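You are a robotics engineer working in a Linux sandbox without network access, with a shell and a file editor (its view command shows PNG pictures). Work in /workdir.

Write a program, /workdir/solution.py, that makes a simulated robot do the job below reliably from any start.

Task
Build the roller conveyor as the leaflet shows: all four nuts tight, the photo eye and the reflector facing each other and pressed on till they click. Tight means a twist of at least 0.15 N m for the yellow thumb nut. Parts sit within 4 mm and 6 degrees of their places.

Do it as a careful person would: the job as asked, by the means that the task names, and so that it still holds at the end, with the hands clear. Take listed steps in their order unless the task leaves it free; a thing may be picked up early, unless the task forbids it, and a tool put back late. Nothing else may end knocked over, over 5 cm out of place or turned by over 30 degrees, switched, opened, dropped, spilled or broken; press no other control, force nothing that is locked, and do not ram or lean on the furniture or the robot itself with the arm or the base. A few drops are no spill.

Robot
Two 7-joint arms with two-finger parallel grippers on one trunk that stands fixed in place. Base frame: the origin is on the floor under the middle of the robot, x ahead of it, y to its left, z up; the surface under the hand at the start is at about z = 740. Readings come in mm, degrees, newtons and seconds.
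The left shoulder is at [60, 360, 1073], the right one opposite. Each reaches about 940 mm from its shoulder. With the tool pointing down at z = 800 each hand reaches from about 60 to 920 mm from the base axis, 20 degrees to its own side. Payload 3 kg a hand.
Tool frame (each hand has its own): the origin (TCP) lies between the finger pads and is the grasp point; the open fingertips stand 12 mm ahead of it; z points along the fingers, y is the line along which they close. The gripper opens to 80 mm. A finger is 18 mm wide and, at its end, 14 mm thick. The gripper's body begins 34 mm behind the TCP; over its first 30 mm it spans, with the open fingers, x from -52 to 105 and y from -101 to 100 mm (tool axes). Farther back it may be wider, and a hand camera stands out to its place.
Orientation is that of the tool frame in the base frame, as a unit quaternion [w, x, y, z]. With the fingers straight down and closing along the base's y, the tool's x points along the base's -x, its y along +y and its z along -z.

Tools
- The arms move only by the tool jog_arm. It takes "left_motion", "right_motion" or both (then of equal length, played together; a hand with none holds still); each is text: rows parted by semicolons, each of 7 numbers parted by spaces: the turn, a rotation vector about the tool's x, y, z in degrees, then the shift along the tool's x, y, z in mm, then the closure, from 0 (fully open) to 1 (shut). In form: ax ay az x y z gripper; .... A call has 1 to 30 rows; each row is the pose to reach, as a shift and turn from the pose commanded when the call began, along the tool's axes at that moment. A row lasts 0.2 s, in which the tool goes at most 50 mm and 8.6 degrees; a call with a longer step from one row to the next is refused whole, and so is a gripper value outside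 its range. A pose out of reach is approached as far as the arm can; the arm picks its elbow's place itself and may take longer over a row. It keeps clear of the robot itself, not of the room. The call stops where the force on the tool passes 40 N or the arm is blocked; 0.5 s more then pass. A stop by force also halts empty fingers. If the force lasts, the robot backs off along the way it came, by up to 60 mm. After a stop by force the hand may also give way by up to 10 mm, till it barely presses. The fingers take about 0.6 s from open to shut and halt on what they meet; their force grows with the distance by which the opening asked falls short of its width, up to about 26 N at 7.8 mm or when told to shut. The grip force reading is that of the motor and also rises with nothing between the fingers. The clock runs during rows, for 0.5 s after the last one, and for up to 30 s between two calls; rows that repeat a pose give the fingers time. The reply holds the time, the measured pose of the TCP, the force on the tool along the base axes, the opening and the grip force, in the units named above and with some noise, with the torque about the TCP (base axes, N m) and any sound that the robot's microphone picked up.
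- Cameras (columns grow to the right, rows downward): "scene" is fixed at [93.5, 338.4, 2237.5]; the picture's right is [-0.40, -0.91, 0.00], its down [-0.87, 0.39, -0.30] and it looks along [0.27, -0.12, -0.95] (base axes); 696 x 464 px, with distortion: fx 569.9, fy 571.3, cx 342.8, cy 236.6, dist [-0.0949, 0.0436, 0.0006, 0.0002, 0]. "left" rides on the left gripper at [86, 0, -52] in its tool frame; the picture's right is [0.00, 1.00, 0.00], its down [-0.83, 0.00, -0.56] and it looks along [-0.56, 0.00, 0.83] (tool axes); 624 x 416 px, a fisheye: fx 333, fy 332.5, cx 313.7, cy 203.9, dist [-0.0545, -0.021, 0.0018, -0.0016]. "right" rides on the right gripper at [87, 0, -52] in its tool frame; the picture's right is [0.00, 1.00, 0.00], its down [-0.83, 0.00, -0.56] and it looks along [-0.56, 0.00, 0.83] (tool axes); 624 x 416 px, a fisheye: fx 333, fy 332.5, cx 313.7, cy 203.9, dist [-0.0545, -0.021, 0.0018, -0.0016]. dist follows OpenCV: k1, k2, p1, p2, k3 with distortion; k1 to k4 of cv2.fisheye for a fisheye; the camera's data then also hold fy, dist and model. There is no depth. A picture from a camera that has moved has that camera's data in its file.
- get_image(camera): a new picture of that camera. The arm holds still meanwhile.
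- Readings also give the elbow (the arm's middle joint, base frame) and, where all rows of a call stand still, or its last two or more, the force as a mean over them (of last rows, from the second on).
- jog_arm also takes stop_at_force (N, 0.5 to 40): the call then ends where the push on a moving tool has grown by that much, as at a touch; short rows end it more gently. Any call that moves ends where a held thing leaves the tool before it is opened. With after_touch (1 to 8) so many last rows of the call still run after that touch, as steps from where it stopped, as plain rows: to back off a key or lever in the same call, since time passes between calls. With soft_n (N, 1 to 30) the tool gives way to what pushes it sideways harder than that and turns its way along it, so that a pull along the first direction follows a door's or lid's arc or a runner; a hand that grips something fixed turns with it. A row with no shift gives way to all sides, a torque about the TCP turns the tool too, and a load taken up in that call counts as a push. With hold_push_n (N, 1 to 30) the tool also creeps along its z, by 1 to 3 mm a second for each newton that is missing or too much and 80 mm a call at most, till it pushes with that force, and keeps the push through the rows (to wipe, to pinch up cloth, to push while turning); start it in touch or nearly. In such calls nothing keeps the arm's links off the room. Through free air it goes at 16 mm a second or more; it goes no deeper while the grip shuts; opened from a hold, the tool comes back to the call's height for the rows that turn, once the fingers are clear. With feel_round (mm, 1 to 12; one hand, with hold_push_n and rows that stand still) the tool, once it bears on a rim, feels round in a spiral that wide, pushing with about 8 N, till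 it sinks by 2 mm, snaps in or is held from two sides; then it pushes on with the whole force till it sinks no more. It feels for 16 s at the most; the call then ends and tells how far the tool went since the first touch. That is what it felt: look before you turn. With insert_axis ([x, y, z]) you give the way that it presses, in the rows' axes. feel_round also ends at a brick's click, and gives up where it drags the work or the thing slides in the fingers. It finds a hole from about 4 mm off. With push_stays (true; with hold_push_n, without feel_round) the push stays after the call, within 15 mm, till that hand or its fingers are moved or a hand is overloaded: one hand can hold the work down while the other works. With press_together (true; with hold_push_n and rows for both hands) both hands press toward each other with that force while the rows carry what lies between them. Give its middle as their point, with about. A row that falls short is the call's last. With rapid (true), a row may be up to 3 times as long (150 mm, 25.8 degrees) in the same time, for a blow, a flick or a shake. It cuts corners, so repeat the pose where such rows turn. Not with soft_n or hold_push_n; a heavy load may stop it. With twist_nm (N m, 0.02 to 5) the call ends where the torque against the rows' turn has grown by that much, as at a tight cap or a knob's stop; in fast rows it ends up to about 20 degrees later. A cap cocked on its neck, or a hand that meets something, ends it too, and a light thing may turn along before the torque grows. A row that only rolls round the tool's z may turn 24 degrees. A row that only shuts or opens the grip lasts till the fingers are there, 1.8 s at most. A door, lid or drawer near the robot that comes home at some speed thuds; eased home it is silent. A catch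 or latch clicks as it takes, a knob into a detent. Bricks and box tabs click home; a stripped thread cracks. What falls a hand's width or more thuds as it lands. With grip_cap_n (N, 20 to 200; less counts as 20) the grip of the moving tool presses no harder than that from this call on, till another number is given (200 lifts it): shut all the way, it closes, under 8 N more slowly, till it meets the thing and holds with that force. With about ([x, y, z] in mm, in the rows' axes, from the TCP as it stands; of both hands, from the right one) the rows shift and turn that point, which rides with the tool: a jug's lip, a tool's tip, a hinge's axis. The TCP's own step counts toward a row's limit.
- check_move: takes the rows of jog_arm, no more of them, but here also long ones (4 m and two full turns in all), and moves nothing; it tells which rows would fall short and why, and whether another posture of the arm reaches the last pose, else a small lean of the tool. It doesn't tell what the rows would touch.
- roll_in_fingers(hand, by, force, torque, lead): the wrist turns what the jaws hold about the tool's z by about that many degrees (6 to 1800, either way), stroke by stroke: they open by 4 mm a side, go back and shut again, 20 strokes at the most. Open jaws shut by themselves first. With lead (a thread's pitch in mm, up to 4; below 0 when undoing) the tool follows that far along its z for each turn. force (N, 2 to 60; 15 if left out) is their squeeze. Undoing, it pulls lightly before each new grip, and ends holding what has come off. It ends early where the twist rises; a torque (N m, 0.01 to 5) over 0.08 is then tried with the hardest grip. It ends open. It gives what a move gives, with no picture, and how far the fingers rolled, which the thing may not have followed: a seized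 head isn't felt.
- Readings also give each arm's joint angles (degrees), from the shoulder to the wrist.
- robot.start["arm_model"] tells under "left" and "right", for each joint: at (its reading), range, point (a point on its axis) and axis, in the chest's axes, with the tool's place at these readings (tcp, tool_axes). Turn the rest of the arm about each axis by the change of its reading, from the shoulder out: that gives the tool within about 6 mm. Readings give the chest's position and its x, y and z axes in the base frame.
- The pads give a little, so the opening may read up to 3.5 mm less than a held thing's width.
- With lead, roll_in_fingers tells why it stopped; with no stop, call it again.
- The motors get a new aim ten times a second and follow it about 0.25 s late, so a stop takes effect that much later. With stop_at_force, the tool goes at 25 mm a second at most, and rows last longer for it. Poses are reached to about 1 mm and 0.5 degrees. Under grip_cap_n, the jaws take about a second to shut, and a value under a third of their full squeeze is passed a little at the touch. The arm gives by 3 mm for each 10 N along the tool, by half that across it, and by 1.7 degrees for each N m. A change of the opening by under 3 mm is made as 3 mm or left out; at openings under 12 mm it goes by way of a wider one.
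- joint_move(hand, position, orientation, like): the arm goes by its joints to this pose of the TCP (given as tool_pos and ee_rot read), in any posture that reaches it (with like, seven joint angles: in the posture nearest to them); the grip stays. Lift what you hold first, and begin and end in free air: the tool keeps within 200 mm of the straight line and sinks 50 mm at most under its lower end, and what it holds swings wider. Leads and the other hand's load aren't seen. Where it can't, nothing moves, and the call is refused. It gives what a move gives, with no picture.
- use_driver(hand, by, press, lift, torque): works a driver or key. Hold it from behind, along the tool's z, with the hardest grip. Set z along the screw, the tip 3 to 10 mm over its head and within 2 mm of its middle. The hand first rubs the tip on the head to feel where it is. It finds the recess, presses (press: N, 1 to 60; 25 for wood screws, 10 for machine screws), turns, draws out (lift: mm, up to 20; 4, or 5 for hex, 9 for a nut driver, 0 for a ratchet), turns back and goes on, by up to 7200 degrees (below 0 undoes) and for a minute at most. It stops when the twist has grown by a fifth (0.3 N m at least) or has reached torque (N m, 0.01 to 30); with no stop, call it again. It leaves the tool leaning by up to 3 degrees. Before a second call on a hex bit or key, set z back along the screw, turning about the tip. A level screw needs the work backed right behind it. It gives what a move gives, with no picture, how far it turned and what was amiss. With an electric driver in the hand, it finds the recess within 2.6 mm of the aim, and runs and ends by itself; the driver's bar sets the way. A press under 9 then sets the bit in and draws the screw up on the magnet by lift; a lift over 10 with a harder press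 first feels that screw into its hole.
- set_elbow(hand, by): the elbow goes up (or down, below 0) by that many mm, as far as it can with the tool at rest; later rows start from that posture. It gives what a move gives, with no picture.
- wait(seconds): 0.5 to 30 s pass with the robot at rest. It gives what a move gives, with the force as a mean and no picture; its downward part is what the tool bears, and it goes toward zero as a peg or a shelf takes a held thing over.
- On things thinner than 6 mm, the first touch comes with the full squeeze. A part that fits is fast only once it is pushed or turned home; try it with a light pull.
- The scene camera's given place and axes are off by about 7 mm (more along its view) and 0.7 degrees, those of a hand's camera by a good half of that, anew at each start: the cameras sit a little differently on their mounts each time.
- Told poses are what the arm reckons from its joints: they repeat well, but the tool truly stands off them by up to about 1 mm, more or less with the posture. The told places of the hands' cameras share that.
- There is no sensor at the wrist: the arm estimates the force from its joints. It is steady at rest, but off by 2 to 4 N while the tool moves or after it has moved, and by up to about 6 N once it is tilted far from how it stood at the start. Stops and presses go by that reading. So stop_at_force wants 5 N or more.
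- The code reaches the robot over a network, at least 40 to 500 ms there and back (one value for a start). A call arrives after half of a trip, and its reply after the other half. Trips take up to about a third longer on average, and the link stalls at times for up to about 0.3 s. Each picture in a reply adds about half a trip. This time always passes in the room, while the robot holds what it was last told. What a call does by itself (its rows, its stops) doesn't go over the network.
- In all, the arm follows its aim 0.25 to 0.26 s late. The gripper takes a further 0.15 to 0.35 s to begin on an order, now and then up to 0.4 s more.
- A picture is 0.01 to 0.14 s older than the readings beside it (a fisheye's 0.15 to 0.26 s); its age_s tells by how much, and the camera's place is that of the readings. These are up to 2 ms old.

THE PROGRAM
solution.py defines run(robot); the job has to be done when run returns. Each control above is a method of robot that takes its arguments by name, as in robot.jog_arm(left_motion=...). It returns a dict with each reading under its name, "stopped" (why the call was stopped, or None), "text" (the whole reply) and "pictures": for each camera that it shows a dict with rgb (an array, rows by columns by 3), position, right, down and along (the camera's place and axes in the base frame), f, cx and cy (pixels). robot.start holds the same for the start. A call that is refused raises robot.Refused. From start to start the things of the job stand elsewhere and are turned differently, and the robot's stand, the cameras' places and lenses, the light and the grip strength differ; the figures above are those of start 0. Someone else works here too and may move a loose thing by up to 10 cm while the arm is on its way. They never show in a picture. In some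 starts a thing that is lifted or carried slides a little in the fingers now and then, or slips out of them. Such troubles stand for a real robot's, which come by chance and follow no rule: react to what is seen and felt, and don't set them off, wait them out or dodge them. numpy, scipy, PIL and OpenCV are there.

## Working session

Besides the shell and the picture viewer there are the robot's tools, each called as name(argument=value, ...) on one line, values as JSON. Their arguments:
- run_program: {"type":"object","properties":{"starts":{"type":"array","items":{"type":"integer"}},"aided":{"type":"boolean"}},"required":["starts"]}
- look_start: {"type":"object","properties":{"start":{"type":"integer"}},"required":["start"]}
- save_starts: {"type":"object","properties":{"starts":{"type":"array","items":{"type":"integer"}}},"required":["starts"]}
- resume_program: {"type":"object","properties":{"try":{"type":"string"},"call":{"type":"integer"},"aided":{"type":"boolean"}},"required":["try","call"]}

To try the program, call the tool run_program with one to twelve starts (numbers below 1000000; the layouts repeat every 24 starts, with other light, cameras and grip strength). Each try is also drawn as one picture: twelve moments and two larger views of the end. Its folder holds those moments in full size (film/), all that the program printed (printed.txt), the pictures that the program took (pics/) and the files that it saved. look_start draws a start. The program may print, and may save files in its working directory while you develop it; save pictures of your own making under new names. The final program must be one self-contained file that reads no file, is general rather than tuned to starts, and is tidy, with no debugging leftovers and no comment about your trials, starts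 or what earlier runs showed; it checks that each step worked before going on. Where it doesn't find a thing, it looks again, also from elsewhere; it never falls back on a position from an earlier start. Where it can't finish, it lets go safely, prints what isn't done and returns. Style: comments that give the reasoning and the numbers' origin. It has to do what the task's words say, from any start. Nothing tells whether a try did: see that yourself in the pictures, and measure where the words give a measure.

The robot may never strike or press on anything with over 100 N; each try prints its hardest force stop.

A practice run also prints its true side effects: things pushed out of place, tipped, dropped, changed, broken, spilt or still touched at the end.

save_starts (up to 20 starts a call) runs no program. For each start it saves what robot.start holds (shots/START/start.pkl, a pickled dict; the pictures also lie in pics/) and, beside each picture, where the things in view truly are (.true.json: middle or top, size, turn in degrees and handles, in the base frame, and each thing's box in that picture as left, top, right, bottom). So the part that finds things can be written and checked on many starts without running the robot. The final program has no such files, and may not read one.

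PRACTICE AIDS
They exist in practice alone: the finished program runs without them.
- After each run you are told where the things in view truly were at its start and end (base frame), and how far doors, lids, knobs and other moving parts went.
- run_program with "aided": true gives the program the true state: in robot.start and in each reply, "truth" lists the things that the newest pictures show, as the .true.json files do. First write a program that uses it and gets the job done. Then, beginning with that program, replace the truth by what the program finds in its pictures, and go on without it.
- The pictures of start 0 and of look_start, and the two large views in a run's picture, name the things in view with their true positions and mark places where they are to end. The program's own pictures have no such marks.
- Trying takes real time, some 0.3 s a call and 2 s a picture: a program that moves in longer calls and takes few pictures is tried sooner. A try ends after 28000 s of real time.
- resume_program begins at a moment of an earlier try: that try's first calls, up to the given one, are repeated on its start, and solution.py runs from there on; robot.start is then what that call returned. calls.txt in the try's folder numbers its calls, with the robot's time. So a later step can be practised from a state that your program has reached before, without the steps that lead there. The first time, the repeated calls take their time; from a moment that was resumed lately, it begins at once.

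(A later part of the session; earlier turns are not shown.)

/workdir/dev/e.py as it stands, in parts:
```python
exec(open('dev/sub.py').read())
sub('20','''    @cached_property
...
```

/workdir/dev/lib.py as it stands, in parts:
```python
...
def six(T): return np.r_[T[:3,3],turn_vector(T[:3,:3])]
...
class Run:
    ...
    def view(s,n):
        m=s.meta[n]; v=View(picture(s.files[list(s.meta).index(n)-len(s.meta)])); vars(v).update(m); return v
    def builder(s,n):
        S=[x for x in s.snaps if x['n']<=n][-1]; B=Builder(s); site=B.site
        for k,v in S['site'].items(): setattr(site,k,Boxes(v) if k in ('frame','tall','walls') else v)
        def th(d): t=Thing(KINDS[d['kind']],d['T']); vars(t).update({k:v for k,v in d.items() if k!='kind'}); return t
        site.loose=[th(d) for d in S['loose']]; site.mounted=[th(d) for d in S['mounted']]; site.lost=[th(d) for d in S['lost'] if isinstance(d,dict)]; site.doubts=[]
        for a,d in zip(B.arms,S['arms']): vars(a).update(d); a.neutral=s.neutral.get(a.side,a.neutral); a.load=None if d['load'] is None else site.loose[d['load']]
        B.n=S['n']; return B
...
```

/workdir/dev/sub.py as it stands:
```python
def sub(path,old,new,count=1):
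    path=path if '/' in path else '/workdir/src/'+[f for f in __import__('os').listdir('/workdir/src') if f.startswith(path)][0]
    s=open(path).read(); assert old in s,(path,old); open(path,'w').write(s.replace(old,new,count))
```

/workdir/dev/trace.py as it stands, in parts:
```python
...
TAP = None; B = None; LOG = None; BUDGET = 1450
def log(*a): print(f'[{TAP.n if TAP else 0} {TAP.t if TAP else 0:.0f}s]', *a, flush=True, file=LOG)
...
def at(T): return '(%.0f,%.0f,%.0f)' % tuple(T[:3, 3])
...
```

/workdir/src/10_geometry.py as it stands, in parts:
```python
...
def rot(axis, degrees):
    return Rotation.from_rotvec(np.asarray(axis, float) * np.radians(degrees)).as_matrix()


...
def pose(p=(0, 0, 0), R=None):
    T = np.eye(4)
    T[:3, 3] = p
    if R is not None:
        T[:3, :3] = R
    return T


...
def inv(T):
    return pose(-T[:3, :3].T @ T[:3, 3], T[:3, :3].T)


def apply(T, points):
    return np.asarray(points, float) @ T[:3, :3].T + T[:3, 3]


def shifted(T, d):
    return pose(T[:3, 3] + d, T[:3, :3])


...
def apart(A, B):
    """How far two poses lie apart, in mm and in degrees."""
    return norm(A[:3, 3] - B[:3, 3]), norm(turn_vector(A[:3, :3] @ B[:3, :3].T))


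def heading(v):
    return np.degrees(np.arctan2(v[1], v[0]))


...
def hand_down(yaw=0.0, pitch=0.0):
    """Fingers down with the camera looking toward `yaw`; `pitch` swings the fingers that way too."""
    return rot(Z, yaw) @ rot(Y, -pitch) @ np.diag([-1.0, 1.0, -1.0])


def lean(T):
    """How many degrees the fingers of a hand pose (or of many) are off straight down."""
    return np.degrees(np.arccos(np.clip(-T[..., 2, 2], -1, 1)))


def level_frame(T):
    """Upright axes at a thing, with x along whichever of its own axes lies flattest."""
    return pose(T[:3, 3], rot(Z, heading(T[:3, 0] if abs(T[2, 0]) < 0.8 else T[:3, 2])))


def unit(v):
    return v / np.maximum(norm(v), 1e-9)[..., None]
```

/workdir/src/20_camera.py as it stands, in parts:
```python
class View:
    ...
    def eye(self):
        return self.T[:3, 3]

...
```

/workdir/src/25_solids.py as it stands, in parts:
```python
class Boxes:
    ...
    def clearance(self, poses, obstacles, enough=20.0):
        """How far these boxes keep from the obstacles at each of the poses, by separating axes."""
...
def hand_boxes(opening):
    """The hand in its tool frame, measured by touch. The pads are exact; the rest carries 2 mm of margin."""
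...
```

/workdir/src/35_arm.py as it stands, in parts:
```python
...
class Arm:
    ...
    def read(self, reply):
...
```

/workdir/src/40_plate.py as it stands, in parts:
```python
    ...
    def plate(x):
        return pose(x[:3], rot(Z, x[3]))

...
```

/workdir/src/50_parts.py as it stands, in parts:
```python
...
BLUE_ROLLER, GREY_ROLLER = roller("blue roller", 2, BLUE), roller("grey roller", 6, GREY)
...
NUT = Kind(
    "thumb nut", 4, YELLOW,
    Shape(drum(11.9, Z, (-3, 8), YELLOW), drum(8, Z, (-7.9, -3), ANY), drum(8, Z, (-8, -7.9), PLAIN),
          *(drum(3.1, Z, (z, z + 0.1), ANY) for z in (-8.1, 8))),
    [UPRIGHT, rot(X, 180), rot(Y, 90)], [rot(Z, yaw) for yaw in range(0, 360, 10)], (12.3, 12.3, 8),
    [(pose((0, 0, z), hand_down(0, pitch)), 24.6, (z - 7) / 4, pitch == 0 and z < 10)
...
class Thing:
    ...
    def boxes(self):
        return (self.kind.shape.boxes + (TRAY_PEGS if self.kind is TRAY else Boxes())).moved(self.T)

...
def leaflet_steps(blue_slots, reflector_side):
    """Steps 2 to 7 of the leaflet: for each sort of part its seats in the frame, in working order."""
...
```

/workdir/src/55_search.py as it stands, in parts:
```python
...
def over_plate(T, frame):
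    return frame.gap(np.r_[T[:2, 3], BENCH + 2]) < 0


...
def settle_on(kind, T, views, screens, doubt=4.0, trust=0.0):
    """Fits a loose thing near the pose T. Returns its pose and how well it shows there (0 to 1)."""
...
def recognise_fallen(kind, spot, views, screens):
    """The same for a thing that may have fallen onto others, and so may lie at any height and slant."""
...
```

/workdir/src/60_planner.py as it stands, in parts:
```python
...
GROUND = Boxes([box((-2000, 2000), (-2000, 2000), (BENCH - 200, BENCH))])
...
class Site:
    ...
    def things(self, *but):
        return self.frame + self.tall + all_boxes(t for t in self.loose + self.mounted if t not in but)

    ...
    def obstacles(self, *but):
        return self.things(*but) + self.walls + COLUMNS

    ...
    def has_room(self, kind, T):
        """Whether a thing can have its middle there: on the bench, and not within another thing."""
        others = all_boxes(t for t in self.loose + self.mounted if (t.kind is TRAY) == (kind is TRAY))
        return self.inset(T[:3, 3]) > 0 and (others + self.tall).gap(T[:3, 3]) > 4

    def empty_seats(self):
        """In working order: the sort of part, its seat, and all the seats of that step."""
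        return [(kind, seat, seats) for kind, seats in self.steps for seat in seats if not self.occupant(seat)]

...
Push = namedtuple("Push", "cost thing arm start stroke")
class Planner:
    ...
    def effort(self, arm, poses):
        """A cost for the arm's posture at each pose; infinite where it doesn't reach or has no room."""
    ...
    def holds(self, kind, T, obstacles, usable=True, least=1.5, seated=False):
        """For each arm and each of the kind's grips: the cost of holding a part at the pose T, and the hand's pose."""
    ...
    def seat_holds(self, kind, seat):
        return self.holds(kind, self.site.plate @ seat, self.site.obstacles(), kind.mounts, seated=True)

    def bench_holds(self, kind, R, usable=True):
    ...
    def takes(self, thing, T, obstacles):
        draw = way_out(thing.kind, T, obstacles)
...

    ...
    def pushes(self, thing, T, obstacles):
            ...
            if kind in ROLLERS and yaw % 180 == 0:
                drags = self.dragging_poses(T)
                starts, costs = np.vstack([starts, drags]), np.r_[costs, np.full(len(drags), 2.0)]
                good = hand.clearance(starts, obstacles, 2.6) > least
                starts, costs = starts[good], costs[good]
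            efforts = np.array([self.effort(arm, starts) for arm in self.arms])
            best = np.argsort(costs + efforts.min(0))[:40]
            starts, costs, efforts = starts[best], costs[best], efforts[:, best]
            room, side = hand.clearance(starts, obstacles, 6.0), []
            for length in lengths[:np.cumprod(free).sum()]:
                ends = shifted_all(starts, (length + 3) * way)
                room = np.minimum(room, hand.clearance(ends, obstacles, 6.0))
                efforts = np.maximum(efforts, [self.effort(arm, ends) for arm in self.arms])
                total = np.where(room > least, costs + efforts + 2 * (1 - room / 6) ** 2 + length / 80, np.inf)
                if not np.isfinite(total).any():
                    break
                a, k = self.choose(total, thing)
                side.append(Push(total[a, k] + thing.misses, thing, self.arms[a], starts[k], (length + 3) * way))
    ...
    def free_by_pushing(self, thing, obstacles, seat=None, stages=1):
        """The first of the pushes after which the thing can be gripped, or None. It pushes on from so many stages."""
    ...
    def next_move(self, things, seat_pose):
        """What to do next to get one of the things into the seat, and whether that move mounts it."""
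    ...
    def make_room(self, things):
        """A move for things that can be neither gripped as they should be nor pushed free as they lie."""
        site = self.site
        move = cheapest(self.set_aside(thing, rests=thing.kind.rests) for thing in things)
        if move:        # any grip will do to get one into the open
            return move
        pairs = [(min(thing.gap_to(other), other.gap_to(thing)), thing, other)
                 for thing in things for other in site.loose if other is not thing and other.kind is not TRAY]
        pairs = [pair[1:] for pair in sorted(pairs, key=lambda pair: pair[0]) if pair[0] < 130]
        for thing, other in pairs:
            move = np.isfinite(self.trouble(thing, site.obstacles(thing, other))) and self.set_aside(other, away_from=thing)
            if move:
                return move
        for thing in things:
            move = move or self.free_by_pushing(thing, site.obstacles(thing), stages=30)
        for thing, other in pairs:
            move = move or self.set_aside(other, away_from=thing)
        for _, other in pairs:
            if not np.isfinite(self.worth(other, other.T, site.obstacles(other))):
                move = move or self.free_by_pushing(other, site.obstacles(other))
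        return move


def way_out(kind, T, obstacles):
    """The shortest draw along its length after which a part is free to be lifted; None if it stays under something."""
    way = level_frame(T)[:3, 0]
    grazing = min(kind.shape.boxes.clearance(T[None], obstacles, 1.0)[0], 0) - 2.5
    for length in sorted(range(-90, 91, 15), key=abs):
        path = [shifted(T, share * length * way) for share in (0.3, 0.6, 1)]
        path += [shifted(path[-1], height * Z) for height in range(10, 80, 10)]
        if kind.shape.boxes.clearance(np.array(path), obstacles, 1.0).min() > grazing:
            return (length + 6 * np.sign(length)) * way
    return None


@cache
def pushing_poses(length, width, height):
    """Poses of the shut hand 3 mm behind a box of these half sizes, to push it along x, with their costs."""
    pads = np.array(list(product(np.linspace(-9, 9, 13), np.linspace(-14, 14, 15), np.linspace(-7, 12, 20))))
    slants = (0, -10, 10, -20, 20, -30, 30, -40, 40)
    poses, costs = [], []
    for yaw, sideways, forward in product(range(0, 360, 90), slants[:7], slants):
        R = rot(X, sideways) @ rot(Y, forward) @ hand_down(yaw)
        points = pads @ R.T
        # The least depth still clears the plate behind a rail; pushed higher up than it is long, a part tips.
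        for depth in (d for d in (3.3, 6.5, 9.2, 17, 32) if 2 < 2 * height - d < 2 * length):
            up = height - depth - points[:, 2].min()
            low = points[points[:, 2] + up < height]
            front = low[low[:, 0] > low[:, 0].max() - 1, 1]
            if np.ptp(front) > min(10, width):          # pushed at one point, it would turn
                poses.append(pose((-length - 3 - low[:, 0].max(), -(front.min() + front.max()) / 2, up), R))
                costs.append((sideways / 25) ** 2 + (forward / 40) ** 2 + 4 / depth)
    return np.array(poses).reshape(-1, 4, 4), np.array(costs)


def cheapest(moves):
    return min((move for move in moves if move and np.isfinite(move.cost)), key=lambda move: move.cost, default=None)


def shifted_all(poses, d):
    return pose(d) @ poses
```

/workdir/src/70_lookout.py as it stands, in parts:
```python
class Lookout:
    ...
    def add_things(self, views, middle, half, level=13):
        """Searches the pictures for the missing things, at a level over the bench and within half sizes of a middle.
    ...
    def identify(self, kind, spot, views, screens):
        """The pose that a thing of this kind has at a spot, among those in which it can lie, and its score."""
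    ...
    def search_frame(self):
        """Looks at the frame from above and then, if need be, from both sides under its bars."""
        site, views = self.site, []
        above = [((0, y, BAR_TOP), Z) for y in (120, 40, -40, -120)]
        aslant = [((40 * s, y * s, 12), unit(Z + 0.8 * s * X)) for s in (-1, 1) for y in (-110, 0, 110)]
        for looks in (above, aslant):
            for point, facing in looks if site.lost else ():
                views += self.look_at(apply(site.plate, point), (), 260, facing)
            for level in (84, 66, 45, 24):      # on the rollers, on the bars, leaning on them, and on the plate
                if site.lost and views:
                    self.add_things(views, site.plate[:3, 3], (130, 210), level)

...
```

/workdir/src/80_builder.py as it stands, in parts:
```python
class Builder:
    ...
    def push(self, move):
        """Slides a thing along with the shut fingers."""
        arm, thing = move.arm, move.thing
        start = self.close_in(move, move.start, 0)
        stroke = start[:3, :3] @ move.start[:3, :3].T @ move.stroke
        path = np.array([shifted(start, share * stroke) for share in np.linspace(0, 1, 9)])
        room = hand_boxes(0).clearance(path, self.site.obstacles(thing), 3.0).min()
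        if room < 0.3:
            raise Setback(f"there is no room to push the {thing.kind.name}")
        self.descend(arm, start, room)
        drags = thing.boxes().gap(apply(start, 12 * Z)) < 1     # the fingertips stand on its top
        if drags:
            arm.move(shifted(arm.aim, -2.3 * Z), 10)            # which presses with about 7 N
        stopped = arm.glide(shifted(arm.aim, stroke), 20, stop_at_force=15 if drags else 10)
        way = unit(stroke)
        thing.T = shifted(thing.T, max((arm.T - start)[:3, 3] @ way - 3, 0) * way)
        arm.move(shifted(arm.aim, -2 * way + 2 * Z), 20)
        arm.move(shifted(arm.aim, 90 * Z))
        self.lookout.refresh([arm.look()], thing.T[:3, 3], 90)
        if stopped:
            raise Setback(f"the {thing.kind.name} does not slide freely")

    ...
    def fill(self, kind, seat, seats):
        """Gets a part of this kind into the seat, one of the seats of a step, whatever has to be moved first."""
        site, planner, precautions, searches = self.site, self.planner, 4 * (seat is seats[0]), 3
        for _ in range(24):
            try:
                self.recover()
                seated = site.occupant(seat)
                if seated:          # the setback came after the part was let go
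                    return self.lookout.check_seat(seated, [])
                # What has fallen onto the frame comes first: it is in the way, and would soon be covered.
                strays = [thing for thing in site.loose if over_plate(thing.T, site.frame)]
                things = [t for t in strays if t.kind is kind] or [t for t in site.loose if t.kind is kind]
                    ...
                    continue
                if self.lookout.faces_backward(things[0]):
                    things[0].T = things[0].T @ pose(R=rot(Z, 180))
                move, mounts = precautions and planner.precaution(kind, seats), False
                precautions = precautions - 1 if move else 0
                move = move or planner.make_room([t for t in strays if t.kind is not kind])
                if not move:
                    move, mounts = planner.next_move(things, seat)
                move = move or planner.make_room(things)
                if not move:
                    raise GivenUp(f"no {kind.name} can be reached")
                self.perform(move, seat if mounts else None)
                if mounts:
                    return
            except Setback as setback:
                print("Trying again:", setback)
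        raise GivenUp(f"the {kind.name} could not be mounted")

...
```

```bash
cd /workdir; grep -n "" runs/040_start61/log.txt | sed -n '/636/,$p' | head -30 | cut -c1-170; cat > dev/h3.py <<'E'
exec(open('dev/lib.py').read())
R=Run('040_start61')
ns=[x['n'] for x in R.snaps if x['n']>636][:8]; print(ns)
n=ns[1]; B=R.builder(n); site=B.site; L=B.lookout
t=site.lost[0]; print(six(inv(site.plate)@t.T))
views=[R.view(k) for k in R.meta if 636<k<=n]; print(len(views))
screens=site.screens()
print('room',site.has_room(NUT,t.T),site.has_room(NUT,shifted(t.T,-15*Z)))
T,s=settle_on(NUT,t.T,views[-2:],screens); print(six(inv(site.plate)@T),s)
T,s=L.identify(NUT,level_frame(t.T),views[-2:],screens); print(six(inv(site.plate)@T),s)
T,s=recognise_fallen(NUT,level_frame(t.T),views[-2:],screens); print(six(inv(site.plate)@T),s,NUT.shape.boxes.clearance(T[None],site.things()+GROUND))
E
OMP_NUM_THREADS=1 python dev/h3.py
```

```text
103:[636 1646s]   twist 0.09
104:Trying again: the nut has come off its stud or does not get tight
105:[644 1659s]   refit tray (691,317,744) [ 1.9 -1.1  0. ] 0.1
106:[650 1667s]   missing {'thumb nut': 1} cpu 68
107:[663 1688s]   rejected thumb nut (383,-57,748) 0.00
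108:[663 1688s]   missing {'thumb nut': 1} cpu 75
109:[675 1712s]   rejected thumb nut (386,-55,748) 0.00
110:[675 1712s]   missing {'thumb nut': 1} cpu 83
111:[678 1722s]   missing {'thumb nut': 1} cpu 87
112:[681 1730s]   missing {'thumb nut': 1} cpu 88
113:[693 1746s]   missing {'thumb nut': 1} cpu 89
114:[693 1746s]   missing {'thumb nut': 1} cpu 89
115:[693 1746s]   missing {'thumb nut': 1} cpu 90
116:[693 1746s]   missing {'thumb nut': 1} cpu 90
117:[714 1783s]   missing {'thumb nut': 1} cpu 92
118:[714 1783s]   missing {'thumb nut': 1} cpu 93
119:[714 1783s]   missing {'thumb nut': 1} cpu 93
120:[714 1783s]   missing {'thumb nut': 1} cpu 94
121:[714 1783s] PICK left thumb nut (618,410,748) -> (612,136,834) lean 0 cost 0.0 cpu 94
122:[719 1795s]   refit tray (693,316,744) [-1.5  0.7  0. ] 0.1
123:[731 1813s]   load [0.4 0.2 0.3] [ 0.  0. -0.]
124:[734 1819s]   insert False [ 0.1  0.3 15.2] F [1.3 1.2 0.4] stop
125:[738 1823s]   load [ 0.1  0.1 -0.1] [ 0.  0. -0.]
126:[747 1836s]   insert False [ 0.1  0.2 14.9] F [0.2 1.9 0.5] stop
127:[751 1840s]   load [ 0.1  0.  -0.2] [ 0.   0.1 -0. ]
128:Trying again: the left arm was stopped: stopped in row 5 (left hand): the force on the tool changed by as much as was asked; the commanded pose now lies on the row's 
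129:[752 1843s]   put down at (484,4,748)
130:[758 1851s]   load [-0.1  0.  -0. ] [ 0. -0. -0.]
131:[776 1880s]   found thumb nut (484,2,748) 0 up [0. 0. 1.] 0.97 
132:[776 1880s]   missing {'thumb nut': 1} cpu 96
[639, 650, 654, 666, 678, 681, 693, 693]
[-52.  131.   82.7   0.    0.    0. ]
3
room True False
[-51.84 131.14  81.24   0.51   0.04  -0.  ] 0.9302605094190636
[ -51.79  131.28   81.2     1.08    0.89 -101.01] 0.8843091364711717
[ -51.79  131.28   81.2     1.08    0.89 -101.01] 0.9443091364711718 [-7.98]
```

```bash
cd /workdir; cat > /tmp/e1.py <<'E'
exec(open('dev/sub.py').read())
sub('70','''for level in (84, 66, 45, 24):      # on the rollers, on the bars, leaning on them, and on the plate''','''for level in (98, 84, 66, 45, 24):      # on the rails, the rollers or the bars, leaning, and on the plate''')
E
python /tmp/e1.py; cat > dev/h3.py <<'E'
exec(open('dev/lib.py').read())
R=Run('040_start61')
n=693; B=R.builder(n); site=B.site; L=B.lookout
views=[R.view(k) for k in R.meta if 681<k<=n]; print(len(views))
near=[R.view(k) for k in R.meta if 636<k<=650]
it=iter(near*5); L.look_at=lambda *a,**k:[next(it)]
k=len(site.loose); t0=time.time()
L.add_things(views,site.plate[:3,3],(130,210),98)
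print([(t.kind.name,six(inv(site.plate)@t.T)) for t in site.loose[k:]],time.time()-t0)
t=site.loose[-1]; seat=site.empty_seats()[0][1]; print(six(seat))
m,mounts=B.planner.next_move([t],seat); print(type(m).__name__,mounts,m and m.cost)
for r,n in (('040_start69',433),):
    R=Run(r); B=R.builder(n); site=B.site; P=B.planner; site.steps=leaflet_steps([5,7],1)
    t=[t for t in site.loose if over_plate(t.T,site.frame)][0]
    site.mounted=site.mounted
    t0=time.time(); m,mounts=P.next_move([t],[s for k,s,_ in site.empty_seats() if k is GREY_ROLLER][0]); print(type(m).__name__,mounts,m and m.cost,m and six(inv(t.T)@m.take),time.time()-t0)
E
OMP_NUM_THREADS=1 python dev/h3.py
```

```text
4
[('thumb nut', array([ -51.62,  131.24,   81.22,    2.26,    0.72, -144.58]))] 10.253806829452515Traceback (most recent call last):
  File "/workdir/dev/h3.py", line 10, in <module>
    t=site.loose[-1]; seat=site.empty_seats()[0][1]; print(six(seat))
                           ~~~~~~~~~~~~~~~~^^
  File "/workdir/src/60_planner.py", line 61, in empty_seats
    return [(kind, seat, seats) for kind, seats in self.steps for seat in seats if not self.occupant(seat)]
                                                   ^^^^^^^^^^
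TypeError: 'NoneType' object is not iterable
```

```bash
cd /workdir; sed -i 's/^views=\[R.view(k) for k in R.meta if 681/site.steps=leaflet_steps([5,7],1); &/' dev/h3.py; OMP_NUM_THREADS=1 python dev/h3.py; cat src/00_about.py
```

```text
4
[('thumb nut', array([ -51.62,  131.24,   81.22,    2.26,    0.72, -144.58]))] 10.823462963104248
[-52.  131.   82.7   0.    0.    0. ]
NoneType False None
Carry False 6.268122527309146 [  36.      0.      9.   -178.46    0.     23.49] 3.044706344604492
"""Builds the roller conveyor as its leaflet shows.

How it goes about it:
1. It finds the frame by the hole grid of its plate. The grid also serves as a gauge for the two hand
   cameras, which sit a little differently on their mounts each time.
2. It reads from the leaflet which slots take the blue rollers and which post takes the reflector.
3. It goes over the bench and fits a model of each part to the pictures.
4. It mounts the parts in the leaflet's order: blue rollers, grey rollers, guide rails, thumb nuts,
   end stop, reflector, photo eye. A part that is hemmed in or lies the wrong way is first pushed
   free, set aside or turned. Each part is looked at anew before it is gripped, sighted in the
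   fingers over its seat, and checked there by sight, and by its twist or click.
5. After any surprise it puts down what it holds, looks again and plans anew.

Lengths are in mm, angles in degrees, forces in N. A pose is a 4 x 4 matrix, in the base frame
unless said otherwise.
"""
```

```bash
cd /workdir; cat > dev/h4.py <<'E'
exec(open('dev/lib.py').read())
R=Run('040_start61')
n=693; B=R.builder(n); site=B.site; L=B.lookout; P=B.planner; site.steps=leaflet_steps([5,7],1)
seat=site.empty_seats()[0][1]
for T in (site.plate@pose((-51.62,131.24,81.22),rot(np.array([2.26,0.72,-144.58]),1)), site.plate@pose((-51.8,131.1,81.2))):
    t=Thing(NUT,T); site.loose.append(t); t.misses=1
    obs=site.obstacles(t)
    print(way_out(NUT,T,obs), NUT.shape.boxes.clearance(np.array([shifted(T,h*Z) for h in (0,10,20,30)]),obs,1.0))
    print([c.min() for c,_ in P.takes(t,T,obs).values()],[c.min() for c,_ in P.seat_holds(NUT,seat).values()])
    m,mounts=P.next_move([t],seat); print(type(m).__name__,mounts,m and m.cost)
    site.loose.remove(t)
E
OMP_NUM_THREADS=1 python dev/h4.py; sed -n '/^class Boxes/,$p' src/25_solids.py
```

```text
[-0. -0.  0.] [-8.03  1.    1.    1.  ]
[np.float64(0.9625854128535114), np.float64(0.9747913469677475)] [np.float64(inf), np.float64(inf)]
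NoneType False None
[0. 0. 0.] [-7.9  1.   1.   1. ]
[np.float64(0.00580043499799367), np.float64(0.00011211695059477975)] [np.float64(0.3671486282232166), np.float64(0.3614681812106061)]
Carry True 1.3615802981612009
class Boxes:
    """A set of boxes, each a pose and three half sizes: what a hand may hit and what hides things."""

    def __init__(self, items=()):
        self.items = list(items)

    def __add__(self, other):
        return Boxes(self.items + other.items)

    @cached_property
    def arrays(self):
        return np.array([B for B, _ in self.items]).reshape(-1, 4, 4), np.array([h for _, h in self.items]).reshape(-1, 3)

    def moved(self, T):
        return Boxes((T @ B, half) for B, half in self.items)

    def near(self, point, reach):
        B, half = self.arrays
        outside = np.abs(np.einsum("kj,kji->ki", point - B[:, :3, 3], B[:, :3, :3])) - half
        return Boxes(item for item, d in zip(self.items, norm(np.maximum(outside, 0))) if d < reach)

    def gap(self, points):
        """The distance from each point to the nearest box, below zero inside one."""
        nearest = np.full(points.shape[:-1], 1e3, np.float32)
        for B, half in self.items:
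            d = np.abs((points - B[:3, 3]) @ B[:3, :3]) - half
            nearest = np.minimum(nearest, norm(np.maximum(d, 0)) + np.minimum(d.max(-1), 0))
        return nearest

    def clearance(self, poses, obstacles, enough=20.0):
        """How far these boxes keep from the obstacles at each of the poses, by separating axes."""
        least = np.full(len(poses), enough)
        if not len(poses):
            return least
        A, mine = self.arrays
        A = poses[:, None] @ A
        middle = A[..., :3, 3].mean((0, 1))
        for B, half in obstacles.near(middle, (norm(A[..., :3, 3] - middle) + norm(mine)).max() + enough).items:
            t = (A[..., :3, 3] - B[:3, 3]) @ B[:3, :3]
            n, m = np.nonzero(norm(np.maximum(np.abs(t) - half, 0)) - norm(mine) < least[:, None])
            R = A[n, m, :3, :3].transpose(0, 2, 1) @ B[:3, :3]
            axes = np.concatenate([np.broadcast_to(np.eye(3), R.shape), R] + [np.cross(e, R) for e in (X, Y, Z)], 1)
            apart = (np.abs(axes @ t[n, m, :, None]) - np.abs(axes @ R.transpose(0, 2, 1)) @ mine[m, :, None])[..., 0]
            apart = (apart - np.abs(axes) @ half - 1e-3) / (norm(axes) + 1e-6)
            np.minimum.at(least, n, apart.max(1))
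        return least

    def hide(self, eye, points, grow=0.0):
        """Whether the line of sight to each point passes through a box."""
        rays = (points - eye).reshape(-1, 3)
        directions, hidden = unit(rays), np.zeros(len(rays), bool)
        for B, half in self.items:
            middle, radius = B[:3, 3] - eye, norm(half + grow)
            toward = np.flatnonzero(directions @ middle > np.sqrt(norm(middle) ** 2 - radius ** 2)
                                    if norm(middle) > radius else ~hidden)
            if len(toward):
                start, step = -middle @ B[:3, :3], rays[toward] @ B[:3, :3] + 1e-9
                a, b = (-half - grow - start) / step, (half + grow - start) / step
                enter, leave = np.minimum(a, b).max(-1), np.maximum(a, b).min(-1)
                hidden[toward] |= (enter < leave) & (leave > 0) & (enter < 1)
        return hidden.reshape(points.shape[:-1])


def box(xs, ys, zs):
    spans = np.array([xs, ys, zs], float)
    return pose(spans.mean(1)), np.abs(spans[:, 1] - spans[:, 0]) / 2


def frame_boxes():
    items = [box((-95.5, 95.5), (-178, 178), (-PLATE_LEVEL, 0.5))]
    for s in (-1, 1):
        items.append(box((46 * s, 58 * s), (-166, 166), (28.7, BAR_TOP)))
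        items.append(box((79 * s, 91 * s), (POST_Y - 8, POST_Y + 8), (0, POST_TOP)))
        items += [box((49 * s, 55 * s), (y - 3, y + 3), (BAR_TOP, STUD_TOP)) for y in STUD_Y]
        items += [box((47 * s, 57 * s), (y - 5, y + 5), (0, 28.7)) for y in (-152, 0, 152)]
    return Boxes(items)


def leaflet_boxes(T):
    """The sheet, and behind it the prop that it leans on."""
    prop = Boxes([box((20, 195), (-211, 211), (0, 35)), box((110, 195), (-211, 211), (0, 205))])
    return Boxes([box((0, 3), (-211, 211), (0, 297))]).moved(T) + prop.moved(T @ pose(R=rot(Y, -LEAFLET_LEAN)))


def hand_boxes(opening):
    """The hand in its tool frame, measured by touch. The pads are exact; the rest carries 2 mm of margin."""
    items = [box((-21, 21), (-103, 103), (-60, -32.5)), box((-26.5, 26.5), (-103, 103), (-107, -56)),
             box((-54, -20), (-19, 19), (-100, -42.5)), box((-48, 48), (-48, 48), (-215, -95)),
             box((20, 85), (-11, 11), (-100, -69)),                                             # the camera's bracket
             (pose((93, 0, -66), rot(Y, -34)), np.array([14.5, 17, 14.5]))]                     # and its housing
    for s in (-1, 1):
        y = opening / 2
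        items += [box((-9, 9), (s * y, s * (y + 14)), (-7, 12)),
                  box((-11, 11), (s * y, s * (y + 18)), (-13, -7)),
                  box((-11, 11), (s * y, s * (y + 27)), (-34, -13))]
    return Boxes(items)


def hand_screens(opening):
    """The fingers and the hand's body as its own camera sees them, a little enlarged."""
    items = [box((-25, 25), (-105, 105), (-110, -32))]
    for s in (-1, 1):
        y = opening / 2
        items += [box((-10.5, 10.5), (s * (y - 0.5), s * (y + 16)), (-9, 13.5)),
                  box((-12, 12), (s * (y + 4), s * (y + 23)), (-20, -7)),
                  box((-12, 12), (s * (y - 2), s * (y + 30)), (-34, -20))]
    return Boxes(items)
```

```bash
cd /workdir; cat src/10_geometry.py | sed -n 1,86p; cat dev/e_drop.py | head -30; cat dev/build.py
```

```text
from collections import Counter, namedtuple
from contextlib import contextmanager, suppress
from functools import cache, cached_property
from itertools import islice, product

import numpy as np
import cv2
from scipy import ndimage
from scipy.optimize import least_squares
from scipy.spatial.transform import Rotation

X, Y, Z = np.eye(3)
CORNERS = np.array(list(product((-1, 1), repeat=3)))


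def rot(axis, degrees):
    return Rotation.from_rotvec(np.asarray(axis, float) * np.radians(degrees)).as_matrix()


def turn_vector(R):
    return np.degrees(Rotation.from_matrix(R).as_rotvec())


def pose(p=(0, 0, 0), R=None):
    T = np.eye(4)
    T[:3, 3] = p
    if R is not None:
        T[:3, :3] = R
    return T


def nudge(v):
    """The pose of a shift v[:3] (mm) with a rotation vector v[3:] (degrees)."""
    return pose(v[:3], rot(v[3:6], 1))


def inv(T):
    return pose(-T[:3, :3].T @ T[:3, 3], T[:3, :3].T)


def apply(T, points):
    return np.asarray(points, float) @ T[:3, :3].T + T[:3, 3]


def shifted(T, d):
    return pose(T[:3, 3] + d, T[:3, :3])


def raised(T, level):
    return shifted(T, max(level - T[2, 3], 0) * Z)


def apart(A, B):
    """How far two poses lie apart, in mm and in degrees."""
    return norm(A[:3, 3] - B[:3, 3]), norm(turn_vector(A[:3, :3] @ B[:3, :3].T))


def heading(v):
    return np.degrees(np.arctan2(v[1], v[0]))


def wrap(degrees, period=360):
    return (degrees + period / 2) % period - period / 2


def norm(v):
    return np.linalg.norm(v, axis=-1)


def hand_down(yaw=0.0, pitch=0.0):
    """Fingers down with the camera looking toward `yaw`; `pitch` swings the fingers that way too."""
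    return rot(Z, yaw) @ rot(Y, -pitch) @ np.diag([-1.0, 1.0, -1.0])


def lean(T):
    """How many degrees the fingers of a hand pose (or of many) are off straight down."""
    return np.degrees(np.arccos(np.clip(-T[..., 2, 2], -1, 1)))


def level_frame(T):
    """Upright axes at a thing, with x along whichever of its own axes lies flattest."""
    return pose(T[:3, 3], rot(Z, heading(T[:3, 0] if abs(T[2, 0]) < 0.8 else T[:3, 2])))


def unit(v):
    return v / np.maximum(norm(v), 1e-9)[..., None]
def experiment(B):
    dice = np.random.default_rng(int(abs(TAP.start['left_tool_pos'][0] * 1000 + TAP.start['right_tool_pos'][1] * 77)))
    site, P = B.site, B.planner
    persist(B.lookout.take_bearings); persist(B.lookout.take_stock)
    def truth(reply, p):
        ts = reply.get('truth') or []
        ts = ts['things'] if isinstance(ts, dict) else ts
        return ts
    def drag(thing, mode):
        way = level_frame(thing.T)[:3, 0]; top = apply(thing.T, thing.kind.corners)[:, 2].max()
        obs = site.obstacles(thing)
        for way in (way, -way):
            if thing.kind.shape.boxes.clearance(np.array([shifted(thing.T, 40 * way)]), obs)[0] > 5 and site.inset(thing.T[:3, 3] + 40 * way) > 60: break
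        else: return False
        H = np.array([pose((*(thing.T[:2, 3] + way[:2] * 25 * (thing.kind in ROLLERS)), top + 12), hand_down(heading(way) + a)) for a in (0, 180)])
        c = np.array([P.effort(a, H) for a in B.arms]); c[:, (hand_boxes(0).clearance(H, obs) < 5) | (hand_boxes(0).clearance(shifted_all(H, 40 * way), obs) < 5)] = np.inf
        if not np.isfinite(c).any(): return False
        a, k = np.unravel_index(c.argmin(), c.shape); arm, hand = B.arms[a], H[k]
        B.pilot.travel(arm, shifted(hand, 40 * Z)); arm.fingers(0); arm.move(shifted(hand, 5 * Z)); f0 = arm.force
        T0 = thing.T
        if mode == 0:
            st = arm.lower(hand[2, 3] - 3, 6, 10); z = arm.T[2, 3] - hand[2, 3]; f1 = arm.force - f0
            arm.glide(shifted(arm.aim, -1.5 * Z), 10); f2 = arm.force - f0
            s2 = arm.glide(shifted(arm.aim, 40 * way), 20, stop_at_force=15)
        else:
            st = arm.lower(hand[2, 3] + 1, 6, 10); z = arm.T[2, 3] - hand[2, 3]; f1 = f2 = arm.force - f0
            s2 = arm.glide(shifted(arm.aim, 40 * way), 15, hold_push_n=5); arm.resync()
        f3 = arm.force - f0; z2 = arm.T[2, 3] - hand[2, 3]
        arm.move(shifted(arm.aim, 90 * Z))
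        v = arm.look()
import glob,sys
mode=sys.argv[1] if len(sys.argv)>1 else 'final'
s='\n\n'.join(open(f).read().strip('\n')+'\n' for f in sorted(glob.glob('/workdir/src/[0-9]*.py')))
s=s.replace('"""\n\n\nfrom collections','"""\nfrom collections',1)
if mode!='final':
    s="import os\nos.environ['OMP_NUM_THREADS']=os.environ['OPENBLAS_NUM_THREADS']='1'\n"+s+f"\nMODE={mode!r}\nRESUME={(sys.argv[2],int(sys.argv[3])) if len(sys.argv)>3 else None!r}\n"+open('/workdir/dev/trace.py').read()
if mode.endswith('.py'): s+='\n'+open(mode).read()
compile(s,'solution.py','exec')
open('/workdir/solution.py','w').write(s); print(len(s.split('\n')),'lines')
```

```bash
cd /workdir; cat > /tmp/e1.py <<'E'
exec(open('dev/sub.py').read())
sub('60','''        return self.holds(kind, self.site.plate @ seat, self.site.obstacles(), kind.mounts, seated=True)
''','''        T = self.site.plate @ seat
        there = [thing for thing in self.site.loose if thing.kind is kind and apart(thing.T, T)[0] < 10]
        return self.holds(kind, T, self.site.obstacles(*there), kind.mounts, seated=True)
''')
sub('60','''            room, side = hand.clearance(starts, obstacles, 6.0), []
''','''            room, side = headroom(starts, obstacles), []
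''')
sub('60','''                move = move or self.free_by_pushing(other, site.obstacles(other))
        return move

''','''                move = move or self.free_by_pushing(other, site.obstacles(other))
        return move

    def poke(self, thing, count=5000):
        """The last resort: a short push wherever the shut fingers get at a thing, best away from the frame's middle.

        The spots and slants are drawn by chance. How the thing then turns or rolls is not foreseen, but looked at."""
        site, dice, hand = self.site, self.dice, hand_boxes(0)
        own, obstacles = thing.boxes(), site.obstacles(thing)
        angles = dice.uniform(-1, 1, (count, 3)) * (25, 30, 45)
        angles[:, 0] += heading(level_frame(thing.T)[:3, 0]) + 90 * dice.integers(4, size=count)
        ways = Rotation.from_rotvec(np.radians(angles[:, :1]) * Z).apply(X)
        starts = np.array([pose(tip, R @ hand_down(90 * dice.integers(4))) for tip, R in zip(
            apply(thing.T, dice.uniform(-1, 1, (count, 3)) * np.maximum(thing.kind.bulk - 4, 0)),
            Rotation.from_euler("ZXY", angles, degrees=True).as_matrix())]) @ pose(-12 * Z)
        for _ in range(12):         # from within the thing, the fingertips draw back till they stand 3 mm behind it
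            starts[:, :3, 3] -= (3 - hand.clearance(starts, own, 3.0))[:, None] * ways

        def ahead(poses, lengths):
            return np.array([shifted(P, length * way) for P, length, way in np.broadcast(poses, lengths, ways)])

        good = hand.clearance(starts, obstacles + own + GROUND, 2.0) > 1.5
        good[good] = headroom(starts[good], obstacles + own) > 1.5
        options = []
        for start, way in zip(starts[good][:200], ways[good]):
            lengths = np.arange(8.0, 31, 2)
            ends = np.array([shifted(start, length * way) for length in lengths])
            length = (lengths * np.cumprod(hand.clearance(ends, obstacles, 2.0) > 1)).max()
            before, after = thing.kind.shape.boxes.clearance(np.array([thing.T, shifted(thing.T, 4 * way)]), obstacles, 0.0)
            if length and after > before - 2.5 and hand.clearance(ends[:1], own)[0] < -2:
                outward = unit((thing.T - site.plate)[:3, 3] * (1, 0.3, 0)) @ way
                options.append((2 * dice.random() - outward - length / 15, start, length * way))
        return cheapest(Push(cost + self.effort(arm, np.array([start, shifted(start, stroke)])).max(), thing, arm, start, stroke)
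                        for cost, start, stroke in sorted(options, key=lambda option: option[0])[:20] for arm in self.arms)


def headroom(poses, obstacles):
    """The room that the shut hand has at each pose and on its way up from there: leaning, it may be under a bar."""
    return np.min([hand_boxes(0).clearance(shifted_all(poses, up * Z), obstacles, 6.0) for up in range(0, 50, 7)], 0)

''')
sub('60','''
        def ahead(poses, lengths):
            return np.array([shifted(P, length * way) for P, length, way in np.broadcast(poses, lengths, ways)])

''','')
sub('80','''        arm.move(shifted(arm.aim, -2 * way + 2 * Z), 20)
''','''        backs = np.array([shifted(arm.aim, 2 * Z - back * way) for back in range(2, 30, 3)])
        arm.move(backs[np.argmax(headroom(backs, self.site.obstacles(thing)) > 0.3)], 20)
''')
sub('80','''        site, planner, precautions, searches = self.site, self.planner, 4 * (seat is seats[0]), 3
''','''        site, planner, precautions, searches, pokes = self.site, self.planner, 4 * (seat is seats[0]), 3, 6
''')
sub('80','''                move = move or planner.make_room(things)
                if not move:
''','''                move = move or planner.make_room(things)
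                if not move and pokes:
                    move, pokes = cheapest(planner.poke(thing) for thing in things), pokes - 1
                if not move:
''')
E
python /tmp/e1.py; cat > dev/h5.py <<'E'
exec(open('dev/lib.py').read())
R=Run('040_start66'); B=R.builder(351); site=B.site; P=B.planner; site.steps=leaflet_steps([5,7],1)
t=[t for t in site.loose if over_plate(t.T,site.frame)][0]
def show(t):
    t0=time.time(); m=P.poke(t)
    if not m: return print('  none',time.time()-t0)
    print('  %s tip'%m.arm.side,apply(inv(site.plate)@m.start,12*Z).round(),'stroke',m.stroke.round(),'lean %.0f cost %.1f %.1fs'%(lean(m.start),m.cost,time.time()-t0))
for i in range(4): show(t)
for x,y,yaw in ((54,108,69),(-57,47,64),(48,44,56),(52,76,90),(-63,-67,-88),(-33,89,-52),(1,129,49),(-21,14,-55),(75,70,90)):
    t.T=site.plate@pose((x,y,12.7),rot(Z,yaw)); print(x,y,yaw); show(t); show(t)
E
OMP_NUM_THREADS=1 python dev/h5.py
```

```text
  right tip [23. 42. 18.] stroke [10.  0.  0.] lean 28 cost 0.4 2.2s
  left tip [83. 98. 16.] stroke [-4. -7.  0.] lean 29 cost 3.7 2.0s
  left tip [21. 39. 18.] stroke [10.  0.  0.] lean 16 cost -0.4 2.2s
  left tip [21. 39. 15.] stroke [10. -0.  0.] lean 25 cost -1.2 2.2s
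54 108 69
  none 2.6044342517852783
  left tip [17. 75. 18.] stroke [10. -1.  0.] lean 22 cost -0.9 2.6s
-57 47 64
  right tip [-90.  -4.  19.] stroke [15. 21.  0.] lean 18 cost -1.2 3.0s
  left tip [-97.   8.  17.] stroke [22. 18.  0.] lean 28 cost -0.9 2.9s
48 44 56
  none 2.4046545028686523
  none 2.2478489875793457
52 76 90
  none 2.3608570098876953
  none 2.454273223876953
-63 -67 -88
  right tip [ -76. -121.   14.] stroke [ 3. 12.  0.] lean 30 cost 1.0 2.6s
  left tip [ -85. -110.   12.] stroke [9. 4. 0.] lean 16 cost 0.8 2.5s
-33 89 -52
  left tip [ 7. 81. 13.] stroke [-11.  -4.   0.] lean 17 cost -0.0 2.3s
  left tip [-87. 128.   9.] stroke [10. -7.  0.] lean 18 cost 0.7 2.3s
1 129 49
  left tip [-18.  71.  16.] stroke [ 9. 29.  0.] lean 6 cost -1.1 2.6s
  left tip [ 20. 104.  16.] stroke [-11.  21.   0.] lean 9 cost -1.4 2.7s
-21 14 -55
  none 1.6720571517944336
  none 1.697749376296997
75 70 90
  none 2.652984142303467
  left tip [ 79. 131.  19.] stroke [ -3. -30.   0.] lean 10 cost -1.1 2.5s
```

```bash
cd /workdir; cat > /tmp/e1.py <<'E'
exec(open('dev/sub.py').read())
s=open('src/60_planner.py').read()
a=s.index('    def poke('); b=s.index('def headroom')
s=s[:a]+'''    def poke(self, thing, count=15000):
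        """The last resort: a short push wherever the shut fingers get at a thing, best away from the frame's middle.

        Spots and slants are drawn by chance. How the thing then turns or rolls is not foreseen, but looked at."""
        site, dice, hand = self.site, self.dice, hand_boxes(0)
        own, obstacles = thing.boxes(), site.obstacles(thing)
        axes = [heading(T[:3, 0]) + 90 * k for T in (site.plate, level_frame(thing.T)) for k in range(4)]
        angles = np.c_[dice.choice(axes, count), dice.uniform(-25, 25, count), dice.uniform(-45, 45, count)]
        angles[:, 1] *= dice.integers(2, size=count)        # half of them square on, which suits the frame's gaps
        ways = Rotation.from_rotvec(np.radians(angles[:, :1]) * Z).apply(X)
        wrists = np.array([hand_down(yaw) for yaw in range(0, 360, 90)])[dice.integers(4, size=count)]
        starts = np.tile(np.eye(4), (count, 1, 1))
        starts[:, :3, :3] = Rotation.from_euler("ZXY", angles, degrees=True).as_matrix() @ wrists
        tips = apply(thing.T, dice.uniform(-1, 1, (count, 3)) * (thing.kind.bulk - 3))
        starts[:, :3, 3] = tips - 12 * starts[:, :3, 2]
        for _ in range(12):         # from within the thing, the fingertips draw back till they stand 2 mm behind it
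            starts[:, :3, 3] -= (2 - hand.clearance(starts, own, 2.0))[:, None] * ways
        good = hand.clearance(starts, obstacles + own + GROUND, 2.0) > 1.2
        good[good] = headroom(starts[good], obstacles + own) > 1.2
        options, lengths = [], np.arange(7.0, 30, 2)
        for start, way in zip(starts[good][:600], ways[good]):
            ends = np.array([shifted(start, length * way) for length in lengths])
            length = (lengths * np.cumprod(hand.clearance(ends, obstacles, 2.0) > 1)).max()
            now, then = thing.kind.shape.boxes.clearance(np.array([thing.T, shifted(thing.T, 4 * way)]), obstacles, 0.0)
            if length and then > now - 2.5 and hand.clearance(ends[:1], own)[0] < -2:
                outward = unit((thing.T - site.plate)[:3, 3] * (1, 0.3, 0)) @ way
                options.append((dice.random() - outward - np.log(length), start, length * way))
        return cheapest(Push(cost + self.effort(arm, np.array([start, shifted(start, stroke)])).max() / 3,
                             thing, arm, start, stroke)
                        for cost, start, stroke in sorted(options, key=lambda option: option[0])[:20] for arm in self.arms)


'''+s[b:]
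open('src/60_planner.py','w').write(s)
E
python /tmp/e1.py; OMP_NUM_THREADS=1 python dev/h5.py
```

```text
  left tip [26. 55. 14.] stroke [ 9. -0.  0.] lean 27 cost -2.7 6.3s
  left tip [21. 39. 16.] stroke [13. -0.  0.] lean 19 cost -3.5 6.2s
  right tip [21. 35. 15.] stroke [ 7. -0.  0.] lean 28 cost -2.6 6.3s
  none 6.180872440338135
54 108 69
  left tip [18. 76. 18.] stroke [15. -0.  0.] lean 25 cost -3.1 7.6s
  left tip [18. 83. 16.] stroke [11. -0.  0.] lean 10 cost -3.1 7.4s
-57 47 64
  left tip [-18.  72.  20.] stroke [-11.   0.   0.] lean 3 cost -3.2 7.9s
  left tip [-18.  77.  14.] stroke [-13.   0.   0.] lean 19 cost -3.4 7.6s
48 44 56
  right tip [ 5. 33. 17.] stroke [13. -0.  0.] lean 0 cost -2.7 6.2s
  left tip [19. 50. 12.] stroke [11. -0.  0.] lean 23 cost -2.8 6.3s
52 76 90
  left tip [31. 90. 15.] stroke [ 7. -0.  0.] lean 20 cost -2.2 6.8s
  right tip [ 30. 114.  20.] stroke [ 7. -0.  0.] lean 14 cost -2.6 6.8s
-63 -67 -88
  left tip [-84. -83.  19.] stroke [13.  0.  0.] lean 27 cost -1.4 5.4s
  right tip [ -83. -104.   15.] stroke [11.  0.  0.] lean 26 cost -0.9 5.2s
-33 89 -52
  left tip [13. 73. 19.] stroke [-29.   0.   0.] lean 5 cost -4.1 6.1s
  left tip [13. 68. 20.] stroke [-29.   0.   0.] lean 1 cost -4.1 6.4s
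1 129 49
  right tip [-14.  79.  19.] stroke [ 0. 29.  0.] lean 5 cost -4.3 7.7s
  left tip [-17.  70.  10.] stroke [ 0. 29.  0.] lean 13 cost -4.3 7.7s
-21 14 -55
  right tip [-16.  56.  13.] stroke [ -0. -25.   0.] lean 15 cost -2.8 5.4s
  right tip [-23.  66.  18.] stroke [ -0. -29.   0.] lean 1 cost -3.1 5.2s
75 70 90
  left tip [ 83. 129.  17.] stroke [ -0. -29.   0.] lean 11 cost -2.9 7.2s
  left tip [ 82. 129.  18.] stroke [ -0. -29.   0.] lean 3 cost -2.8 7.2s
```

```bash
cd /workdir; cat > /tmp/e1.py <<'E'
exec(open('dev/sub.py').read())
sub('60','''        starts[:, :3, 3] = tips - 12 * starts[:, :3, 2]
''','''        tips[:, 2] = np.maximum(tips[:, 2], 2 * thing.T[2, 3] - tips[:, 2])     # there is more room at its upper half
        starts[:, :3, 3] = tips - 12 * starts[:, :3, 2]
''')
E
python /tmp/e1.py; cat > dev/e_one.py <<'E'
def experiment(B):
    global BUDGET
    BUDGET = TAP.n + 600
    B.fill(*B.site.empty_seats()[0])
E
python dev/build.py dev/e_one.py 040_start66 351; tail -5 runs/040_start66/calls.txt; sed -n 349,353p runs/040_start66/calls.txt | cut -c1-150
```

```text
2515 lines
350 622.5 s wait
351 622.9 s get_image
352 624.9 s jog_arm
353 627.8 s joint_move
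354 630.7 s joint_move
349 621.2 s jog_arm
350 622.5 s wait
351 622.9 s get_image
352 624.9 s jog_arm
353 627.8 s joint_move
```

resume_program(try="040_start66", call=351)

```text
start 66: the program ran to its end; ended at 976 s after 188 calls; force stops 0; side effects: none; picture: runs/041_start66/film.png
truly, at the start (base frame, mm): grey roller middle [748.0, 413.0, 751.0], turned -104.0 degrees; grey roller middle [785.0, -310.0, 758.0], turned 91.0 degrees; grey roller middle [808.0, 186.0, 753.0], turned 167.0 degrees; grey roller middle [530.0, 324.0, 751.0], turned 115.0 degrees; grey roller middle [532.0, -345.0, 751.0], turned -167.0 degrees; blue roller middle [745.0, 291.0, 759.0], turned -90.0 degrees; grey roller middle [873.0, -475.0, 751.0], turned 68.0 degrees; blue roller middle [716.0, -418.0, 751.0], turned -33.0 degrees; white guide rail middle [521.0, -75.0, 748.0], turned -92.0 degrees; white guide rail middle [575.0, -75.0, 748.0], turned 96.0 degrees; red end stop middle [633.0, -293.0, 764.0], turned -81.0 degrees; yellow thumb nut middle [584.0, 122.0, 748.0], turned -7.0 degrees; yellow thumb nut middle [611.0, 189.0, 748.0], turned 163.0 degrees; yellow thumb nut middle [505.0, 164.0, 748.0], turned -29.0 degrees; yellow thumb nut middle [474.0, -21.0, 748.0], turned -20.0 degrees; black photo eye middle [757.0, -556.0, 752.0], turned 102.0 degrees
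truly, at the end (base frame, mm): grey roller middle [716.0, -47.0, 802.0], turned -90.0 degrees; grey roller middle [785.0, -310.0, 758.0], turned 91.0 degrees; grey roller middle [866.0, 256.0, 751.0], turned -90.0 degrees; grey roller middle [762.0, -16.0, 764.0], turned 157.0 degrees; grey roller middle [715.0, -123.0, 802.0], turned 90.0 degrees; blue roller middle [715.0, -162.0, 802.0], turned 90.0 degrees; grey roller middle [873.0, -475.0, 751.0], turned 68.0 degrees; blue roller middle [716.0, -84.0, 802.0], turned -90.0 degrees; white guide rail middle [521.0, -75.0, 748.0], turned -92.0 degrees; white guide rail middle [575.0, -75.0, 748.0], turned 96.0 degrees; red end stop middle [633.0, -293.0, 764.0], turned -81.0 degrees; yellow thumb nut middle [584.0, 122.0, 748.0], turned -7.0 degrees; yellow thumb nut middle [611.0, 189.0, 748.0], turned 163.0 degrees; yellow thumb nut middle [505.0, 164.0, 748.0], turned -29.0 degrees; yellow thumb nut middle [474.0, -21.0, 748.0], turned -20.0 degrees; black photo eye middle [757.0, -556.0, 752.0], turned 102.0 degrees
mounted 4 setbacks 1 ['no grey roller can be reached'] |     raise GivenUp(f"no {kind.name} can be reached") | <run_path>.GivenUp: no grey roller can be reached | [539 976s] end cpu 69
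```

```bash
cd /workdir; cut -c1-220 runs/041_start66/log.txt | head -70
```

```text
[351 623s] PUSH right grey roller (764,3,764) [ 9.   -0.03  0.  ] lean 28 cost -2.7 cpu 7
[370 660s]   refit grey roller (770,3,764) [-3.72 -1.4   0.03] 2.0
[370 660s] PUSH right grey roller (766,2,764) [ 7.   -0.02  0.  ] lean 24 cost -2.3 cpu 14
[384 685s]   refit grey roller (770,2,764) [-3.51  0.17  0.02] 0.1
[384 685s] PUSH left grey roller (766,2,764) [ 7.   -0.02  0.  ] lean 25 cost -2.8 cpu 22
[401 719s]   refit grey roller (769,2,764) [-2.96  0.27  0.04] 0.4
[401 719s] PUSH right grey roller (766,3,764) [ 9.   -0.03  0.  ] lean 19 cost -2.7 cpu 29
[408 738s]   refit grey roller (766,3,764) [ 1.54 -1.26  0.03] 0.4
Trying again: there is no room to push the grey roller
[422 760s]   missing {'grey roller': 1} cpu 30
[425 764s]   missing {'grey roller': 1} cpu 31
[428 769s]   missing {'grey roller': 1} cpu 32
[431 775s]   missing {'grey roller': 1} cpu 32
[435 782s]   missing {'grey roller': 1} cpu 33
[447 799s]   missing {'grey roller': 1} cpu 34
[447 799s]   missing {'grey roller': 1} cpu 34
[447 799s]   missing {'grey roller': 1} cpu 35
[458 821s]   rejected grey roller (766,85,756) 0.53
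[458 821s]   missing {'grey roller': 1} cpu 38
[469 844s]   rejected grey roller (765,84,764) 0.00
[479 862s]   rejected grey roller (674,-175,766) 0.53
[479 862s]   missing {'grey roller': 1} cpu 44
[498 892s]   missing {'grey roller': 1} cpu 45
[498 892s]   missing {'grey roller': 1} cpu 46
[498 892s]   missing {'grey roller': 1} cpu 46
[507 907s]   found grey roller (768,2,764) 71 up [-0.  0.  1.] 0.79 checked
[507 907s]   missing {} cpu 49
[507 907s] PUSH left grey roller (768,2,764) [ 7.   -0.02  0.  ] lean 17 cost -2.2 cpu 58
[524 944s]   refit grey roller (772,2,764) [-1.25 -1.02 -0.01] 4.1
[524 944s] PUSH left grey roller (771,1,764) [ -8.11 -19.37   0.  ] lean 16 cost -1.9 cpu 68
[539 976s]   refit grey roller (763,-17,764) [-1.41  1.56 -0.03] 0.2
[539 976s] GIVEN UP no grey roller can be reached
Traceback (most recent call last):
  File "solution.py", line 2505, in run
    else: experiment(B)
          ~~~~~~~~~~^^^
  File "solution.py", line 2514, in experiment
    B.fill(*B.site.empty_seats()[0])
    ~~~~~~^^^^^^^^^^^^^^^^^^^^^^^^^^
  File "solution.py", line 2479, in fill
    try: _fill(self, *a)
         ~~~~~^^^^^^^^^^
  File "solution.py", line 2332, in fill
    raise GivenUp(f"no {kind.name} can be reached")
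<run_path>.GivenUp: no grey roller can be reached
[539 976s] end cpu 69
```

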